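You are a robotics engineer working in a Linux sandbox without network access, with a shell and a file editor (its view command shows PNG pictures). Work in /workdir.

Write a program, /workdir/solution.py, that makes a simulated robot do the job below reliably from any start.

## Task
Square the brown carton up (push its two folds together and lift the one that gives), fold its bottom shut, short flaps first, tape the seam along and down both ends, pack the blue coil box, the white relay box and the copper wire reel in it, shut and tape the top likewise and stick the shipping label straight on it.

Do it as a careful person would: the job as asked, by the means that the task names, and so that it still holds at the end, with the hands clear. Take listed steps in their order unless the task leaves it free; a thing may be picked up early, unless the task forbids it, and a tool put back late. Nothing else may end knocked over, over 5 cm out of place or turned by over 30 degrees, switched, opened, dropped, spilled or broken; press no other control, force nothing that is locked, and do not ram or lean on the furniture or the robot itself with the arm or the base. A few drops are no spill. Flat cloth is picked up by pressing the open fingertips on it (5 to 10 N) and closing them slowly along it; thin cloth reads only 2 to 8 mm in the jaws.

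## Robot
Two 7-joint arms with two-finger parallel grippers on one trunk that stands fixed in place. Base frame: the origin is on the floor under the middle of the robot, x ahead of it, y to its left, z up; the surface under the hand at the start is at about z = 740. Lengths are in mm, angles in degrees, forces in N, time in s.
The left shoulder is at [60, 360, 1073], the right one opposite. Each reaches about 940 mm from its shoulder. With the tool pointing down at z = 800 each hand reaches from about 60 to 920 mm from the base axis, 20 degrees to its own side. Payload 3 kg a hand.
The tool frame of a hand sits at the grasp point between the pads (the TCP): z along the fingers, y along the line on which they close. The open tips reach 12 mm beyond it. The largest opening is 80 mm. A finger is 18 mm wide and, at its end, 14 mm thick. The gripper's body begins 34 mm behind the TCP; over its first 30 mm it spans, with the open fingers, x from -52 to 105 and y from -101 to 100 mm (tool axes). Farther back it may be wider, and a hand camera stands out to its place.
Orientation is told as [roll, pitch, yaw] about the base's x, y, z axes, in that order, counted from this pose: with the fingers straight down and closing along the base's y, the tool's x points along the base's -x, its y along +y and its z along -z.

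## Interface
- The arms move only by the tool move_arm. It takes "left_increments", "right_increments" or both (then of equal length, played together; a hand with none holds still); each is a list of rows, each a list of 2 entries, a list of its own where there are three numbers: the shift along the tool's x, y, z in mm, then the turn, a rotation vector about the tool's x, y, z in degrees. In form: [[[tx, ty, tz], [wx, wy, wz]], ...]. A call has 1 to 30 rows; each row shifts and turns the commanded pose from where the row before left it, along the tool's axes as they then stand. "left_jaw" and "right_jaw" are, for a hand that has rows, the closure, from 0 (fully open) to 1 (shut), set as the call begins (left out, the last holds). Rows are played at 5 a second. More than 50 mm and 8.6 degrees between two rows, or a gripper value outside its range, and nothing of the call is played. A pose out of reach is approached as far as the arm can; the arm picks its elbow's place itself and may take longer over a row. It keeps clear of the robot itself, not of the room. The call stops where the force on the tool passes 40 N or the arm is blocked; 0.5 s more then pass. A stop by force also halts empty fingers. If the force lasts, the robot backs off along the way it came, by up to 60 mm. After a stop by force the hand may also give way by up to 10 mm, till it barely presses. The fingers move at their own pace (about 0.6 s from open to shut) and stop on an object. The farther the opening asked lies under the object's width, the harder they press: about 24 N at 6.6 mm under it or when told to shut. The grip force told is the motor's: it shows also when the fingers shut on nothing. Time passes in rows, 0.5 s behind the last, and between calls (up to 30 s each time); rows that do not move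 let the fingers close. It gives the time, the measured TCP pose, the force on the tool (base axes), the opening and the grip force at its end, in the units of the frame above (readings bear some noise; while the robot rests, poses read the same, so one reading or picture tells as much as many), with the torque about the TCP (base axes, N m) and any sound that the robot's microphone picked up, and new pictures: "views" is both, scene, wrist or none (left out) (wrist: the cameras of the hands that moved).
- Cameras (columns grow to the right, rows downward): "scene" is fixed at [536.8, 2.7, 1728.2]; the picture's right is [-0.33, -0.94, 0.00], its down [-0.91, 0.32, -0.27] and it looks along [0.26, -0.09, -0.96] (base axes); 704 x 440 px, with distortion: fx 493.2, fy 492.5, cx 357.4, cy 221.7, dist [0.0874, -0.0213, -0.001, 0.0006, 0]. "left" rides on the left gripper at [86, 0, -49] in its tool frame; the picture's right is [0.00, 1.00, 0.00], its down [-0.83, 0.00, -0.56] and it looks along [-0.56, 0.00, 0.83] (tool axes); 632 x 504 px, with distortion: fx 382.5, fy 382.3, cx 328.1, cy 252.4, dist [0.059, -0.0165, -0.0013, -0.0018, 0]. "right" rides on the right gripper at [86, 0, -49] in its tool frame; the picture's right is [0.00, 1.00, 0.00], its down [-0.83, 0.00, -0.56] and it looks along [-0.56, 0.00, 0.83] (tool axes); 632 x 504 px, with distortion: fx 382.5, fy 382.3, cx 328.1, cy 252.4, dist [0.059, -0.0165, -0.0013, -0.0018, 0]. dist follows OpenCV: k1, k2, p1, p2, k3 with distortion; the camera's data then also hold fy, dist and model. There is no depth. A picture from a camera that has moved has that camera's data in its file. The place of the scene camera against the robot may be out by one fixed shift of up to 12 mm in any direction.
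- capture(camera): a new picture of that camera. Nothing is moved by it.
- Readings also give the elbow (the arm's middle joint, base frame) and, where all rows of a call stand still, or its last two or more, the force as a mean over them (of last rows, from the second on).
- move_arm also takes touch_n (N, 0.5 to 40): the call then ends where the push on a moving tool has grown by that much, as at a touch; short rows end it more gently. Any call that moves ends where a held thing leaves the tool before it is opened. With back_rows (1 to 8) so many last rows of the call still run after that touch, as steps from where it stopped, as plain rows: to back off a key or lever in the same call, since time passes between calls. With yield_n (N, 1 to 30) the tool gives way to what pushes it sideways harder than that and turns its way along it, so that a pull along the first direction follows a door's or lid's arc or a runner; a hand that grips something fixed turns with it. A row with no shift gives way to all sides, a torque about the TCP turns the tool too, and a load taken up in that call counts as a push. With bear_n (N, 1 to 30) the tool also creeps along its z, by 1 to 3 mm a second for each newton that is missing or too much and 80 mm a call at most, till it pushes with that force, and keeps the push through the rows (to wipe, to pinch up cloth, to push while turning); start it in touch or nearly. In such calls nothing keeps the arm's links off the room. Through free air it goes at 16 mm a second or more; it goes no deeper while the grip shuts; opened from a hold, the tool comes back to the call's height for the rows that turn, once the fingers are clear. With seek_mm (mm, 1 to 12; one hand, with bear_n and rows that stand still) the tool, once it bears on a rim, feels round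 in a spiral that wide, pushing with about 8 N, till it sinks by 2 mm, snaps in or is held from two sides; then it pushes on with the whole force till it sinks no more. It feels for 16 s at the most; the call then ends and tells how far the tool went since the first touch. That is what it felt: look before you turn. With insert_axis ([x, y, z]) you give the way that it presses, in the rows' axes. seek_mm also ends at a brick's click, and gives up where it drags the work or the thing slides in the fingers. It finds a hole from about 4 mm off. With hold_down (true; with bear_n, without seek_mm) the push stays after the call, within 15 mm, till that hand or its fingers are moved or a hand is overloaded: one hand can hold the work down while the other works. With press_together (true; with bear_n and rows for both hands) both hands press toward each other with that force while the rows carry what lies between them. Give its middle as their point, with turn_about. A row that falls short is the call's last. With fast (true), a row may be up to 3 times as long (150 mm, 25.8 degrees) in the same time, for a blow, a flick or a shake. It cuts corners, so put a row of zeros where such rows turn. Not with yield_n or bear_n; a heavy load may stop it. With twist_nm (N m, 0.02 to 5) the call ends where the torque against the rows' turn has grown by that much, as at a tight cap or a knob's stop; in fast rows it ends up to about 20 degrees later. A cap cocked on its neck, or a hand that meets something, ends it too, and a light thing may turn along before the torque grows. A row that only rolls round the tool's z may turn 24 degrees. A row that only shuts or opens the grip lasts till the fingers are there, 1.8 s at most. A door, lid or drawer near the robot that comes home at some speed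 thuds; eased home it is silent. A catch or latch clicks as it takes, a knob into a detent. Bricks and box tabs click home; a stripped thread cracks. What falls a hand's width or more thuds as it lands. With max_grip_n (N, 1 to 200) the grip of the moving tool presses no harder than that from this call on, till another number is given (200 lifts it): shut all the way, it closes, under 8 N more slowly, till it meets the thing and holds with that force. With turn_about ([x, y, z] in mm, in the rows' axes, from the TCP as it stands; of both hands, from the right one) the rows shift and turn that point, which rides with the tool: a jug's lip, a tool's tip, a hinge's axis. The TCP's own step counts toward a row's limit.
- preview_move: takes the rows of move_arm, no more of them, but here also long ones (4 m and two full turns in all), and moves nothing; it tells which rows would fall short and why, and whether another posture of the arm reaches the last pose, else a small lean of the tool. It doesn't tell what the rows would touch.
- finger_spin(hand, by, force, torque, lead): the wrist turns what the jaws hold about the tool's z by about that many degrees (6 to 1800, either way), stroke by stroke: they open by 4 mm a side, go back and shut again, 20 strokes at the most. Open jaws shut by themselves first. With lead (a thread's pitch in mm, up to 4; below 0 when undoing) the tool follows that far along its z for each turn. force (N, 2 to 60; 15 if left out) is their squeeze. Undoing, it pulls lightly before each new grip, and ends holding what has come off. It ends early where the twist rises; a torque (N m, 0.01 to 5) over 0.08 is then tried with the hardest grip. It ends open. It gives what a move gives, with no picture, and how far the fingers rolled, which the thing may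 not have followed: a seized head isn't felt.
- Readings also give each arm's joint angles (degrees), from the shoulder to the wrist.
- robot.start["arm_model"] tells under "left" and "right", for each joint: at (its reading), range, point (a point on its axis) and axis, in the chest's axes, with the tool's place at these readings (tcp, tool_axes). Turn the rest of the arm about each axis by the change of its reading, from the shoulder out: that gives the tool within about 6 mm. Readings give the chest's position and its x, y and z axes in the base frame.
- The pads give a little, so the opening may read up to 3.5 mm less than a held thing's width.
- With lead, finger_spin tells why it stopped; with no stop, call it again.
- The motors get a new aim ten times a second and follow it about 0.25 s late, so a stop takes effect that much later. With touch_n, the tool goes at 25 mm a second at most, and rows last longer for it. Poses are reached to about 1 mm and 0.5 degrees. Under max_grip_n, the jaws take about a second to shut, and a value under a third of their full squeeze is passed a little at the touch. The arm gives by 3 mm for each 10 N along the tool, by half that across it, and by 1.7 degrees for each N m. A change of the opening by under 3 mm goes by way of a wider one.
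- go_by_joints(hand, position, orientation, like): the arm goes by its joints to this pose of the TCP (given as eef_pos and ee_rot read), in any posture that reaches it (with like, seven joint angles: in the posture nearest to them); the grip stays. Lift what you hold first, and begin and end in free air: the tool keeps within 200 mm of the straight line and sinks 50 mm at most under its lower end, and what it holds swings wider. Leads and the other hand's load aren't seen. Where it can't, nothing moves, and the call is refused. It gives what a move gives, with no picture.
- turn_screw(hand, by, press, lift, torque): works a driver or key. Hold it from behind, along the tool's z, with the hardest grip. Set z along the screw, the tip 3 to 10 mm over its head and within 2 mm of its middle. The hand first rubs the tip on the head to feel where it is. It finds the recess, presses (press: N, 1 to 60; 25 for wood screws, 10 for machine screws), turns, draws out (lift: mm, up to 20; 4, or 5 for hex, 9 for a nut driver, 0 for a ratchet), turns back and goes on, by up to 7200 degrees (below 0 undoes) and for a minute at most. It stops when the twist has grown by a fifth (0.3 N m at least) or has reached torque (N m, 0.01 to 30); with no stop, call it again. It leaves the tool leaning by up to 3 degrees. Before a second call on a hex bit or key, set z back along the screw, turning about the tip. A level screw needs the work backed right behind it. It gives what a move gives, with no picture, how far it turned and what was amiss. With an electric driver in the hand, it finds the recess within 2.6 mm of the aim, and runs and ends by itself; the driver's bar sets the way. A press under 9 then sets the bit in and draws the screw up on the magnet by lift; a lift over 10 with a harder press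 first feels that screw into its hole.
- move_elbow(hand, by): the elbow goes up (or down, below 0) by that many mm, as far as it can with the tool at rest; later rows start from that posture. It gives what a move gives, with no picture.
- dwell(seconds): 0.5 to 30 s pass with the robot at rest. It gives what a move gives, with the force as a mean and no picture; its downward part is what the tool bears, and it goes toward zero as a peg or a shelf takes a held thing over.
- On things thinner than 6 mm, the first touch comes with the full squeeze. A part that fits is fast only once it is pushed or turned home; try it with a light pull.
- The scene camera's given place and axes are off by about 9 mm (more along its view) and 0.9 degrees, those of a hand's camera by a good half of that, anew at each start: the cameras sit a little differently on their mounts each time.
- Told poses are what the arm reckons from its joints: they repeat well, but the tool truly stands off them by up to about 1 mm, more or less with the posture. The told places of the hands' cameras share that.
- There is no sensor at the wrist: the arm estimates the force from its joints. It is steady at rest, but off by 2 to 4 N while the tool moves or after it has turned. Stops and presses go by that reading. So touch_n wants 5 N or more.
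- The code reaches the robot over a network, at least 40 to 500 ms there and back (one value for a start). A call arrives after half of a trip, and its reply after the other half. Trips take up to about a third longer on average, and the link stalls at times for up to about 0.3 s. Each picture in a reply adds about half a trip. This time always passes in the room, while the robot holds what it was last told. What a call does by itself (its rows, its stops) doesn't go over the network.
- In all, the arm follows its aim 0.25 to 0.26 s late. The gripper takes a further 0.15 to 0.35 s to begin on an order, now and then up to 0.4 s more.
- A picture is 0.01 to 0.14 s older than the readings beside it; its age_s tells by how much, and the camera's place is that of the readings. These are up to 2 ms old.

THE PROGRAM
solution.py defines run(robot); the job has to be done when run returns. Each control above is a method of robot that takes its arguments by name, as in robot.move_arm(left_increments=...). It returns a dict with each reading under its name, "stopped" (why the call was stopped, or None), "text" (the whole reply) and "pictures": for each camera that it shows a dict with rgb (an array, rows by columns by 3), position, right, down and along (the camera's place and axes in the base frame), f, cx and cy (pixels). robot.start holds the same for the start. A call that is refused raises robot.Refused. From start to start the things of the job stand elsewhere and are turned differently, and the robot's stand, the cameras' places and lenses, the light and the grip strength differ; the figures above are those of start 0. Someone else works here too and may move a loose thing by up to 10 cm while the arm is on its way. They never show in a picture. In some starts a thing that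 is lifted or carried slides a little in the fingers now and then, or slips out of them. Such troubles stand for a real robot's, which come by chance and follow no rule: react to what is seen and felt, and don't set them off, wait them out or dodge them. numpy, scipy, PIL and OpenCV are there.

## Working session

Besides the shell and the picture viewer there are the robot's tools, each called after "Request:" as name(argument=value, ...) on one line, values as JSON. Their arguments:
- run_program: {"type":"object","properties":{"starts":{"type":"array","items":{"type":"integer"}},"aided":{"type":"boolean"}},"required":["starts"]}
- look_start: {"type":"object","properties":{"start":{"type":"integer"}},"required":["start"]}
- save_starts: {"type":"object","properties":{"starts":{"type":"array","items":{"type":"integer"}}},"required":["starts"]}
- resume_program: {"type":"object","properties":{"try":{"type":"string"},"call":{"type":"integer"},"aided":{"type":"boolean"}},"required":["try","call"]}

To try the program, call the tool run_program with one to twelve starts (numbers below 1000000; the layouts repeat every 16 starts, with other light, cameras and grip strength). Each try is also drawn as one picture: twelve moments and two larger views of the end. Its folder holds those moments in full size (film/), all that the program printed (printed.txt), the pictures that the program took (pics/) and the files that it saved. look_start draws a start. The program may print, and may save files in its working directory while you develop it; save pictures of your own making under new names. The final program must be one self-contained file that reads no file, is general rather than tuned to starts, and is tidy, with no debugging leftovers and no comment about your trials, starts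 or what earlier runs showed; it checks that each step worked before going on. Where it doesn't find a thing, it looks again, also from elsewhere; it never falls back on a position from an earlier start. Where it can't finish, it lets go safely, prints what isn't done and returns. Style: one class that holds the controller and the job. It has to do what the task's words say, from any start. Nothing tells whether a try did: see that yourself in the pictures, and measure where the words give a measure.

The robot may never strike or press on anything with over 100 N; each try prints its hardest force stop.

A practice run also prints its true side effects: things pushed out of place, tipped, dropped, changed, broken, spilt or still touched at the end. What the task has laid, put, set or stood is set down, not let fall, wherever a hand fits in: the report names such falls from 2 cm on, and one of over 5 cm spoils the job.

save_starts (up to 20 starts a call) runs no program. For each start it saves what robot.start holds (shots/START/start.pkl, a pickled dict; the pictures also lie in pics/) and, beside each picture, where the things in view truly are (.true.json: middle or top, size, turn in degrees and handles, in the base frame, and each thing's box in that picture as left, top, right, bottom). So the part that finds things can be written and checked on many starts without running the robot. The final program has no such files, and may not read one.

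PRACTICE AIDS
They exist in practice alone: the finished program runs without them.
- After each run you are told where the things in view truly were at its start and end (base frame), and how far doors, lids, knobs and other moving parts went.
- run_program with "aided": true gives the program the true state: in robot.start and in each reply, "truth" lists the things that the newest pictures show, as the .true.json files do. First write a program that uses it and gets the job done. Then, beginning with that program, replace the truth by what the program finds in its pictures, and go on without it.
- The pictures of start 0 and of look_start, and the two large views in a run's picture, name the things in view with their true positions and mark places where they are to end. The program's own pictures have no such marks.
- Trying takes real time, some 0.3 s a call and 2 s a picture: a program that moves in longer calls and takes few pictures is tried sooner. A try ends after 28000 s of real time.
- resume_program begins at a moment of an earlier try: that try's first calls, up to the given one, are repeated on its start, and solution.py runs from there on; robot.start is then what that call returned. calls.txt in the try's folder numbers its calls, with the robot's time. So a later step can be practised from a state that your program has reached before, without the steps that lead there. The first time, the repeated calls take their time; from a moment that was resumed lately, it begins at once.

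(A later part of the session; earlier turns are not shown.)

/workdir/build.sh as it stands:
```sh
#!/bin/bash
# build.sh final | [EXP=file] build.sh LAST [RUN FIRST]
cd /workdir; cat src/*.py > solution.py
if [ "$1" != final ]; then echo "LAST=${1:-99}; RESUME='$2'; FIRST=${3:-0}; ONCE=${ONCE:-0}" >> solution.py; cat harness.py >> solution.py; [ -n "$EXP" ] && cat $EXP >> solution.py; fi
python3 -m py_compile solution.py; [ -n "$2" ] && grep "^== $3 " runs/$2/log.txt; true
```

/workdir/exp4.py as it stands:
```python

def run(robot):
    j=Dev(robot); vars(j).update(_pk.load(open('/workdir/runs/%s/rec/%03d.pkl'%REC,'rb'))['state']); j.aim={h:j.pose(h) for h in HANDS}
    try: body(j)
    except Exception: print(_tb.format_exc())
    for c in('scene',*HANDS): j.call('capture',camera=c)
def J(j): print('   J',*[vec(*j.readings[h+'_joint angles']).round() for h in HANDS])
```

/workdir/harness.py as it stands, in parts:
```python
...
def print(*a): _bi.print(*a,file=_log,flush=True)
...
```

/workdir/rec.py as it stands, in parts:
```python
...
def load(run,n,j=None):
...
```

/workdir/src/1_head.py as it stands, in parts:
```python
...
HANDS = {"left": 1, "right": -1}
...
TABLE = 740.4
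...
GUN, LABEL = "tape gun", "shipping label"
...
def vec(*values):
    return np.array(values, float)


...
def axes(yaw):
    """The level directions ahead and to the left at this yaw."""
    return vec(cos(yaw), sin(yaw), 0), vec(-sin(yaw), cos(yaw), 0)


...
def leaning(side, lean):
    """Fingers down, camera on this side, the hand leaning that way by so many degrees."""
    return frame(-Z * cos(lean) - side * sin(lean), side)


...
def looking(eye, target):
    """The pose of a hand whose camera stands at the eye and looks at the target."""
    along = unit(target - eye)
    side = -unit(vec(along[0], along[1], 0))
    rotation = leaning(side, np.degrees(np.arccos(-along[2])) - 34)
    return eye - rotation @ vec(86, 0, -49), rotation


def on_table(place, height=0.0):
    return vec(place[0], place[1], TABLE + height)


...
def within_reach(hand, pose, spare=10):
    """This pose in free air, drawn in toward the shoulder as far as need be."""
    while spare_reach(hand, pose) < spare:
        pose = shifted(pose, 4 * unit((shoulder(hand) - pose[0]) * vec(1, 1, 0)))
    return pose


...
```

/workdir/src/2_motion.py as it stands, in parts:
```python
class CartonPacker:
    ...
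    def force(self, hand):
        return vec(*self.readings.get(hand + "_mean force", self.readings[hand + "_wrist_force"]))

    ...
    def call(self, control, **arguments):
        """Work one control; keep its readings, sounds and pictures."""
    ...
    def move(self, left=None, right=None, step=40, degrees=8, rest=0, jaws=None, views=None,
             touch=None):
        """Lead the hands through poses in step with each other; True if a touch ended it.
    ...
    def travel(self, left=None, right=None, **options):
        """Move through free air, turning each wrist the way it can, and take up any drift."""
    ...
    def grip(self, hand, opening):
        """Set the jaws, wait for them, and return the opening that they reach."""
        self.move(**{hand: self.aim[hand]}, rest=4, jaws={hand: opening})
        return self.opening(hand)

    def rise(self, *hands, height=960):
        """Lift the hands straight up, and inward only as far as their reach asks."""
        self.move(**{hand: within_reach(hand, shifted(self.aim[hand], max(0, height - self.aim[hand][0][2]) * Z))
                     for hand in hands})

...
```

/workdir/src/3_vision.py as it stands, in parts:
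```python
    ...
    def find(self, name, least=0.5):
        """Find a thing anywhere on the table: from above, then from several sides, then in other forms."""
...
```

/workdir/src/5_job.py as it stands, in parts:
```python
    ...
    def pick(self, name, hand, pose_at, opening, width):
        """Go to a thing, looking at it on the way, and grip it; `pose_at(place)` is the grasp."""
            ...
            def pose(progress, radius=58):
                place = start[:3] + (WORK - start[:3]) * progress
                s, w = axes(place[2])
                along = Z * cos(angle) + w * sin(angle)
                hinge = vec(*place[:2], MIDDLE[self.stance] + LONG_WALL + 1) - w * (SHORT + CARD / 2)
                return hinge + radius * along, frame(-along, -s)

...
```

View /workdir/runs/071_start30/film.png

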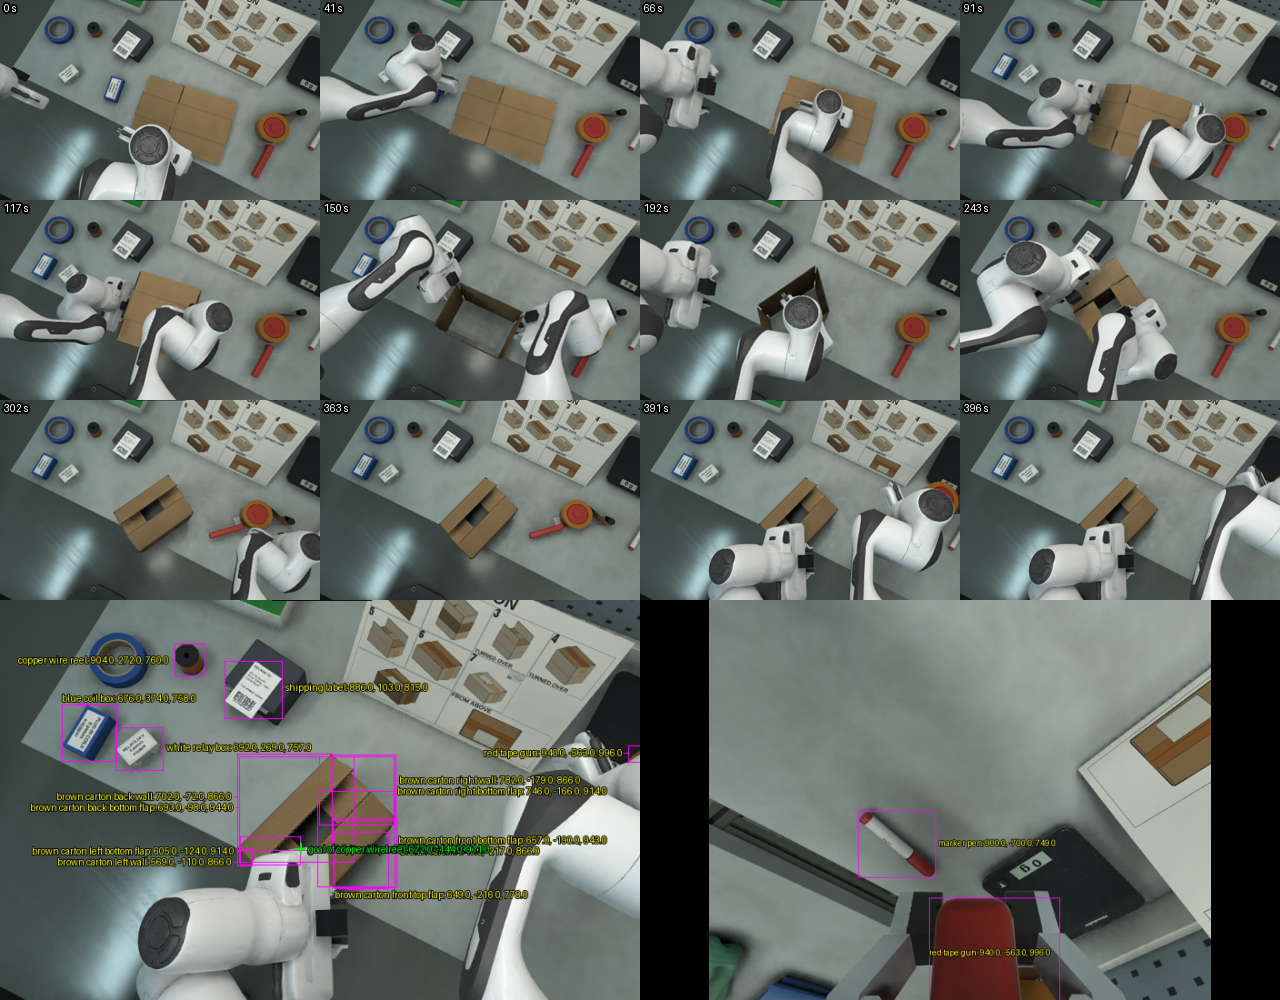

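```bash
cd /workdir; cat exp4.py > /tmp/x.py; cat >> /tmp/x.py <<'E'
REC=('066_start21',14)
def T(j):
    for t in j.fresh:
        if 'gun' in t['name']: print('   T',t['centre'],t['yaw'],t['tilt'],t.get('handles'),t['foot_top_z'])
    print('   F',j.force('right').round(1),j.readings['right_wrist_torque'],j.readings['right_gripper_force'])
def limit(j,g): j.call('move_arm',right_increments=[[[0,0,0],[0,0,0]]]*6,max_grip_n=g,right_jaw=1.0)
def flip(j,h,yaw,g):
    def grasp(place): return on_table(place,h)-95*axes(place[2])[0], leaning(-axes(place[2])[0],0)
    j.pick(GUN,'right',grasp,50,22.5); limit(j,g)
    p,R=j.aim['right']
    def go(*path,**k): j.move(right=list(path),step=15,degrees=5,rest=2,views='both',left=j.aim['left']); T(j)
    for z in (100,200,260,310): go(within_reach('right',(p+z*Z,R)))
    end=vec(640,-540,TABLE); d=axes(yaw)[0]
    j.travel(right=(end+150*d+335*Z,leaning(d,0)),step=15); 
    go((end+150*d+335*Z,leaning(d,-40)))
    go((end+150*d+285*Z,leaning(d,-40)))
    go((end+70*d+262*Z,leaning(d,-40)))
    go((end+215*Z,leaning(d,-30)))
    go((end+120*Z,leaning(d,-15)))
    go((end+26*Z,leaning(d,0)))
    limit(j,200); j.grip('right',50); del j.held['right']; j.rise('right'); T(j); j.pictures={}; j.find(GUN)
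def body(j):
    vars(j).update(_pk.load(open('/workdir/runs/066_start21/cp1.pkl','rb'))); j.aim={h:j.pose(h) for h in HANDS}
    j.travel(left=looking(vec(520,-100,1000),vec(700,-560,900)))
    flip(j,28,-20,8)
E
EXP=/tmp/x.py ./build.sh 10; ./show.py 066_start21 -a 0-8 | grep -v "spot\|lying" | cut -c1-200; ls runs/066_start21/rec | head -8
```

```text
--- 066_start21
== 0 find the things call 0 t 0.0 cpu 1
 1 3.6 survey>park l[370 541 1031] e1.5 F[1 -1 -1] w80.0 r[369 -540 1029] e1.4 F[0 1 -1] w80.0 PIC
 2 10.0 survey l[560 11 1000] e1.4 F[-1 -1 -1] w80.0 r[560 -330 999] e1.0 F[-1 2 -1] w80.0 PIC
 3 13.6 survey l[660 1 1000] e0.8 F[2 -1 0] w80.0 r[690 -520 999] e1.2 F[1 1 3] w80.0 PIC
 4 18.4 survey l[560 151 1001] e1.5 F[0 -2 -1] w80.0 r[620 -230 1000] e0.2 F[1 2 -3] w80.0 PIC
 mounts {'scene': array([0.9, 3.1, -17.7, -0.4, -0.3, 0.1]), 'left': array([-0.8, 0.7, -6.4, -0.1, -0.4, -0]), 'right': array([-2.2, -0.4, -1.4, 0.2, 0.4, 0.1])}
== 1 make room call 4 t 18.4 cpu 20
 site [662 -155 8] room 19 spare 29 table (array([552., -860]), array([1020., 348])) clutter 5
 5 51.9 shift>park r[369 -539 1029] e1.5 F[-1 1 -2] w80.0 PIC
 6 54.7 shift>pick l[700 52 894] e0.9 F[2 -1 -2] w72.0 PIC
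 7 56.5 shift>pick l[700 52 824] e0.8 F[2 1 -2] w72.0 PIC
 8 59.6 shift>pick l[700 53 780] e1.8 F[0 -1 2] w72.0
001.pkl
002.pkl
003.pkl
004.pkl
005.pkl
006.pkl
007.pkl
014.pkl
```

```bash
cd /workdir; sed -i "s/REC=('066_start21',14)/REC=('066_start21',4)/" /tmp/x.py; EXP=/tmp/x.py ./build.sh 10
```

```text
(no output)
```

Request:
resume_program(try="066_start21", call=4, aided=true)

```text
start 21: the program ran to its end; ended at 65 s after 17 calls; force stops 0; side effects: none; picture: runs/072_start21/film.png
truly, at the start (base frame, mm): brown carton middle [799.0, -300.0, 742.0], turned -95.0 degrees; blue coil box middle [705.0, -53.0, 758.0], turned -149.0 degrees; brown carton inside top [755.0, -296.0, 818.0], turned -95.0 degrees; white relay box middle [641.0, 225.0, 757.0], turned 54.0 degrees; copper wire reel middle [701.0, 53.0, 760.0], turned -165.0 degrees; shipping label middle [854.0, 15.0, 815.0], turned -101.0 degrees; brown carton front bottom flap middle [711.0, -292.0, 742.0], turned to 0.0 degrees (shut 90.0, open 0.0); brown carton back bottom flap middle [698.0, -442.0, 751.0], turned to 0.0 degrees (shut 90.0, open 0.0); brown carton left bottom flap middle [718.0, -258.0, 748.0], turned to 0.0 degrees (shut 90.0, open 0.0); brown carton right bottom flap middle [699.0, -477.0, 744.0], turned to -0.0 degrees (shut 90.0, open 0.0); brown carton back wall middle [786.0, -450.0, 751.0], turned to 178.0 degrees (shut 90.0, open 0.0); brown carton left wall middle [803.0, -265.0, 748.0], turned to 2.0 degrees (shut 90.0, open 0.0); brown carton left top flap middle [887.0, -273.0, 748.0], turned to 0.0 degrees (shut 90.0, open 0.0); brown carton front top flap middle [888.0, -308.0, 742.0], turned to 0.0 degrees (shut 90.0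, open 0.0); brown carton back top flap middle [875.0, -457.0, 751.0], turned to 0.0 degrees (shut 90.0, open 0.0); red tape gun middle [762.0, -648.0, 769.0], turned 12.0 degrees
truly, at the end (base frame, mm): blue coil box middle [705.0, -53.0, 758.0], turned -149.0 degrees; brown carton inside top [755.0, -299.0, 822.0], turned -95.0 degrees; white relay box middle [641.0, 225.0, 757.0], turned 54.0 degrees; copper wire reel middle [701.0, 53.0, 760.0], turned -165.0 degrees; shipping label middle [854.0, 15.0, 815.0], turned -101.0 degrees; red tape gun middle [725.0, -551.0, 796.0], turned 33.0 degrees; brown carton right bottom flap middle [698.0, -477.0, 742.0], turned to 0.0 degrees (shut 90.0, open 0.0); brown carton back bottom flap middle [698.0, -442.0, 749.0], turned to 0.0 degrees (shut 90.0, open 0.0); brown carton back wall middle [786.0, -450.0, 749.0], turned to 178.0 degrees (shut 90.0, open 0.0); brown carton right top flap middle [868.0, -492.0, 742.0], turned to 0.1 degrees (shut 90.0, open 0.0); brown carton back top flap middle [875.0, -458.0, 749.0], turned to 0.0 degrees (shut 90.0, open 0.0); brown carton left bottom flap middle [718.0, -258.0, 753.0], turned to -0.0 degrees (shut 90.0, open 0.0); brown carton front bottom flap middle [711.0, -292.0, 746.0], turned to 0.0 degrees (shut 90.0, open 0.0); brown carton left wall middle [803.0, -266.0, 753.0], turned to 2.0 degrees (shut 90.0, open 0.0); brown carton front top flap middle [888.0, -308.0, 746.0], turned to 0.0 degrees (shut 90.0, open 0.0); marker pen middle [850.0, -850.0, 749.0], turned -10.0 degrees
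truly, parts that move: brown carton front bottom flap turns from 90 (shut) to 0 (open) degrees: 0 at the start, 0 to 0 on the way, 0 at the end; brown carton back bottom flap turns from 90 (shut) to 0 (open) degrees: 0 at the start, 0 to 0 on the way, 0 at the end; brown carton left bottom flap turns from 90 (shut) to 0 (open) degrees: 0 at the start, 0 to 0 on the way, -0 at the end; brown carton right bottom flap turns from 90 (shut) to 0 (open) degrees: -0 at the start, -0 to -0 on the way, 0 at the end; brown carton back wall turns from 90 (shut) to 0 (open) degrees: 178 at the start, 178 to 178 on the way, 178 at the end; brown carton left wall turns from 90 (shut) to 0 (open) degrees: 2 at the start, 2 to 2 on the way, 2 at the end; brown carton left top flap turns from 90 (shut) to 0 (open) degrees: 0 at the start, 0 to 0 on the way, -0 at the end; brown carton front top flap turns from 90 (shut) to 0 (open) degrees: 0 at the start, 0 to 0 on the way, 0 at the end
```

```bash
cd /workdir; cut -c1-170 runs/072_start21/log.txt | sed 's/l\[[^r]*w80.0//' | grep -v inhand | head -60
```

```text
  5  21.8 body   
  6  25.7 body>flip>pick r[ 635 -690  882] e1.5 F[ 0  1 -2] w49.9  PIC
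      spot tape gun 0 right [ 731.3 -673.9   11.3] sc0.83 sh0.83 err [ 1.5 -1.7 -0.7] 
  7  28.0 body>flip>pick r[ 637 -693  813] e1.3 F[1 0 1] w49.9  
  8  30.7 body>flip>pick r[ 637 -692  768] e1.1 F[-1  0  0] w49.9  
  9  33.0 body>flip>pick>grip r[ 637 -692  768] e1.1 F[-1  0 -1] w22.1  
 11  37.9 body>flip>go  r[ 637 -692  868] e1.2 F[ 1  0 -3] w22.1 T0.24 el1284  PIC
   T [756.0, -651.0, 819.0] 11.0 21 [[673.0, -685.0, 852.0]] [737.0, 901.0]
   F [ 0.8 -0.  -2.9] [-0.18, 0.08, -0.24] 7.7
 12  41.3 body>flip>go  r[ 637 -692  968] e1.1 F[ 0  1 -3] w22.1 T0.22 el1319  PIC
   T [725.0, -658.0, 866.0] 11.0 46 [[665.0, -687.0, 934.0]] [734.0, 997.0]
   F [-0.1  0.9 -2.7] [-0.19, -0.01, -0.22] 7.3
 13  44.2 body>flip>go  r[ 637 -693 1029] e1.0 F[-2  0 -3] w22.1 T0.15 el1332  PIC
   T [670.0, -669.0, 891.0] 9.0 74 [[648.0, -691.0, 981.0]] [735.0, 1047.0]
   F [-1.6 -0.4 -2.6] [-0.17, -0.14, -0.15] 7.4
 14  47.0 body>flip>go  r[ 638 -692 1078] e0.8 F[-1  0 -4] w22.1 T0.09 el1338  PIC
   T [636.0, -675.0, 932.0] 10.0 88 [[637.0, -692.0, 1026.0]] [778.0, 1087.0]
   F [-0.7  0.5 -4.4] [-0.16, -0.01, -0.09] 7.2
 15  52.8 body>flip r[ 781 -592 1074] e1.1 F[ 0 -1  0] w22.1 T0.03 el1244  
 16  56.1 body>flip>go  r[ 780 -591 1074] e1.5 F[-4 -2  4] w22.1 T-0.03 el1334  PIC
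   T [785.0, -611.0, 921.0] -19.0 93 [[787.0, -593.0, 1015.0]] [767.0, 1076.0]
   F [-3.8 -1.8  3.8] [0.35, 0.06, 0.29] 6.8
 17  59.4 body>flip>go  r[ 780 -591 1025] e0.5 F[-2  0  8] w27.3 T0.13 el1318  PIC
   T [808.0, -560.0, 875.0] 60.0 94 [[795.0, -576.0, 968.0]] [708.0, 1043.0]
   F [-2.1 -0.1  7.6] [0.36, 0.09, 0.09] 9.7
 18  62.5 body>flip>go  r[ 708 -565 1003] e2.5 F[-4  0  6] w19.3 T-0.12 el1350  PIC STOP stopped in row 8 (right hand): the held t
Traceback (most recent call last):
  File "solution.py", line 1974, in run
    try: body(j)
         ~~~~^^^
  File "solution.py", line 2002, in body
    flip(j,28,-20,8)
    ~~~~^^^^^^^^^^^^
  File "solution.py", line 1994, in flip
    go((end+70*d+262*Z,leaning(d,-40)))
    ~~^^^^^^^^^^^^^^^^^^^^^^^^^^^^^^^^^
  File "solution.py", line 1988, in go
    def go(*path,**k): j.move(right=list(path),step=15,degrees=5,rest=2,views='both',left=j.aim['left']); T(j)
                       ~~~~~~^^^^^^^^^^^^^^^^^^^^^^^^^^^^^^^^^^^^^^^^^^^^^^^^^^^^^^^^^^^^^^^^^^^^^^^^^^^
  File "solution.py", line 1897, in move
    try: return super().move(left,right,**k)
                ~~~~~~~~~~~~^^^^^^^^^^^^^^^^
  File "solution.py", line 513, in move
    raise RuntimeError(trouble)
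RuntimeError: stopped in row 8 (right hand): the held thing left the tool; the commanded pose is now the measured one
```

```bash
cd /workdir; sed -i "s/flip(j,28,-20,8)/flip(j,28,-8,200)/; s/end=vec(640,-540,TABLE)/end=vec(625,-660,TABLE)/; s/go((end+150\*d+285\*Z,leaning(d,-40)))/go((end+150*d+300*Z,leaning(d,-40)))/" /tmp/x.py; EXP=/tmp/x.py ./build.sh 10
```

```text
(no output)
```

Request:
resume_program(try="066_start21", call=4, aided=true)

```text
start 21: the program ran to its end; ended at 93 s after 25 calls; force stops 0; side effects: none; picture: runs/073_start21/film.png
truly, at the start (base frame, mm): brown carton middle [799.0, -300.0, 742.0], turned -95.0 degrees; blue coil box middle [705.0, -53.0, 758.0], turned -149.0 degrees; brown carton inside top [755.0, -296.0, 818.0], turned -95.0 degrees; white relay box middle [641.0, 225.0, 757.0], turned 54.0 degrees; copper wire reel middle [701.0, 53.0, 760.0], turned -165.0 degrees; shipping label middle [854.0, 15.0, 815.0], turned -101.0 degrees; brown carton front bottom flap middle [711.0, -292.0, 742.0], turned to 0.0 degrees (shut 90.0, open 0.0); brown carton back bottom flap middle [698.0, -442.0, 751.0], turned to 0.0 degrees (shut 90.0, open 0.0); brown carton left bottom flap middle [718.0, -258.0, 748.0], turned to 0.0 degrees (shut 90.0, open 0.0); brown carton right bottom flap middle [699.0, -477.0, 744.0], turned to -0.0 degrees (shut 90.0, open 0.0); brown carton back wall middle [786.0, -450.0, 751.0], turned to 178.0 degrees (shut 90.0, open 0.0); brown carton left wall middle [803.0, -265.0, 748.0], turned to 2.0 degrees (shut 90.0, open 0.0); brown carton left top flap middle [887.0, -273.0, 748.0], turned to 0.0 degrees (shut 90.0, open 0.0); brown carton front top flap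 middle [888.0, -308.0, 742.0], turned to 0.0 degrees (shut 90.0, open 0.0); brown carton back top flap middle [875.0, -457.0, 751.0], turned to 0.0 degrees (shut 90.0, open 0.0); red tape gun middle [762.0, -648.0, 769.0], turned 12.0 degrees
truly, at the end (base frame, mm): brown carton middle [799.0, -300.0, 742.0], turned -95.0 degrees; blue coil box middle [705.0, -53.0, 758.0], turned -149.0 degrees; brown carton inside top [755.0, -296.0, 818.0], turned -95.0 degrees; white relay box middle [641.0, 225.0, 757.0], turned 54.0 degrees; copper wire reel middle [701.0, 53.0, 760.0], turned -165.0 degrees; shipping label middle [854.0, 15.0, 815.0], turned -101.0 degrees; brown carton right bottom flap middle [699.0, -477.0, 744.0], turned to -0.0 degrees (shut 90.0, open 0.0); brown carton back bottom flap middle [698.0, -442.0, 751.0], turned to 0.0 degrees (shut 90.0, open 0.0)
truly, parts that move: brown carton front bottom flap turns from 90 (shut) to 0 (open) degrees: 0 at the start, 0 to 0 on the way, 0 at the end; brown carton back bottom flap turns from 90 (shut) to 0 (open) degrees: 0 at the start, 0 to 0 on the way, 0 at the end; brown carton left bottom flap turns from 90 (shut) to 0 (open) degrees: 0 at the start, 0 to 0 on the way, 0 at the end; brown carton right bottom flap turns from 90 (shut) to 0 (open) degrees: -0 at the start, -0 to -0 on the way, -0 at the end; brown carton back wall turns from 90 (shut) to 0 (open) degrees: 178 at the start, 178 to 178 on the way, 178 at the end; brown carton left wall turns from 90 (shut) to 0 (open) degrees: 2 at the start, 2 to 2 on the way, 2 at the end; brown carton left top flap turns from 90 (shut) to 0 (open) degrees: 0 at the start, 0 to 0 on the way, 0 at the end; brown carton front top flap turns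 from 90 (shut) to 0 (open) degrees: 0 at the start, 0 to 0 on the way, 0 at the end
```

```bash
cd /workdir; cut -c1-170 runs/073_start21/log.txt | sed 's/l\[[^r]*w80.0//' | grep -v "inhand\|^   F\|File\|~~" | tail -n +7 | head -40
```

```text
 11  37.9 body>flip>go  r[ 637 -692  868] e1.0 F[ 1  1 -3] w22.1 T0.17 el1285  PIC
   T [754.0, -651.0, 821.0] 11.0 21 [[672.0, -685.0, 855.0]] [737.0, 904.0]
 12  41.3 body>flip>go  r[ 636 -693  968] e1.5 F[ 0  1 -3] w22.1 T0.17 el1320  PIC
   T [720.0, -658.0, 869.0] 11.0 48 [[662.0, -687.0, 939.0]] [735.0, 1003.0]
 13  44.2 body>flip>go  r[ 637 -692 1028] e1.1 F[-1  0 -5] w22.1 T0.09 el1331  PIC
   T [680.0, -665.0, 902.0] 11.0 69 [[651.0, -689.0, 990.0]] [749.0, 1056.0]
 14  47.0 body>flip>go  r[ 637 -692 1077] e1.8 F[-1  1 -4] w22.1 T0.08 el1338  PIC
   T [680.0, -666.0, 952.0] 12.0 69 [[650.0, -689.0, 1040.0]] [799.0, 1106.0]
 15  53.1 body>flip r[ 769 -678 1075] e5.6 F[0 2 0] w22.1 T-0.08 el1167  
 16  56.2 body>flip>go  r[ 767 -679 1075] e6.4 F[-3 -2  3] w21.9 LIM7=-201 T-0.09 el1320  PIC
   T [810.0, -704.0, 950.0] -10.0 110 [[782.0, -681.0, 1037.0]] [795.0, 1104.0]
 17  58.9 body>flip>go  r[ 767 -679 1040] e6.9 F[-2  0  4] w21.9 T0.02 el1308  PIC
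   T [810.0, -705.0, 915.0] -11.0 110 [[781.0, -682.0, 1002.0]] [760.0, 1069.0]
 18  62.2 body>flip>go  r[ 688 -664 1006] e8.6 F[-4  0 10] w22.1 T0.10 el1330  PIC
   T [743.0, -691.0, 885.0] -10.0 116 [[706.0, -667.0, 969.0]] [734.0, 1036.0]
 19  65.4 body>flip>go  r[ 620 -652  956] e10.0 F[-1 -2  6] w22.1 T0.04 el1346  PIC
   T [711.0, -685.0, 862.0] -10.0 135 [[649.0, -657.0, 928.0]] [732.0, 991.0]
 20  69.0 body>flip>go  r[ 620 -651  860] e10.3 F[ 0 -2  4] w22.1 T0.10 el1306  PIC
   T [742.0, -691.0, 815.0] -11.0 160 [[659.0, -658.0, 846.0]] [735.0, 894.0]
 21  72.5 body>flip>go  r[ 619 -651  768] e10.6 F[-1  0  5] w22.1 T-0.02 el1246  PIC
   T [750.0, -694.0, 769.0] -11.0 180 [[662.0, -659.0, 769.0]] [739.0, 799.0]
 23  77.5 body>flip>grip r[ 619 -651  767] e10.6 F[ 0 -1  4] w49.9 T-0.01 el1245  
 24  79.4 body>flip>rise r[ 619 -651  959] e10.8 F[-1  1  3] w49.9  
   T [750.0, -694.0, 769.0] -11.0 180 [[662.0, -659.0, 768.0]] [739.0, 799.0]
 26  87.5 body>flip>find>park  r[ 371 -519 1030] e21.4 F[ 0  2 -1] w49.9  PIC
      spot tape gun 0 scene None err None None
      spot tape gun 1 scene [ 722.1 -670.6   -7.5] sc0.80 sh0.78 err None 
```

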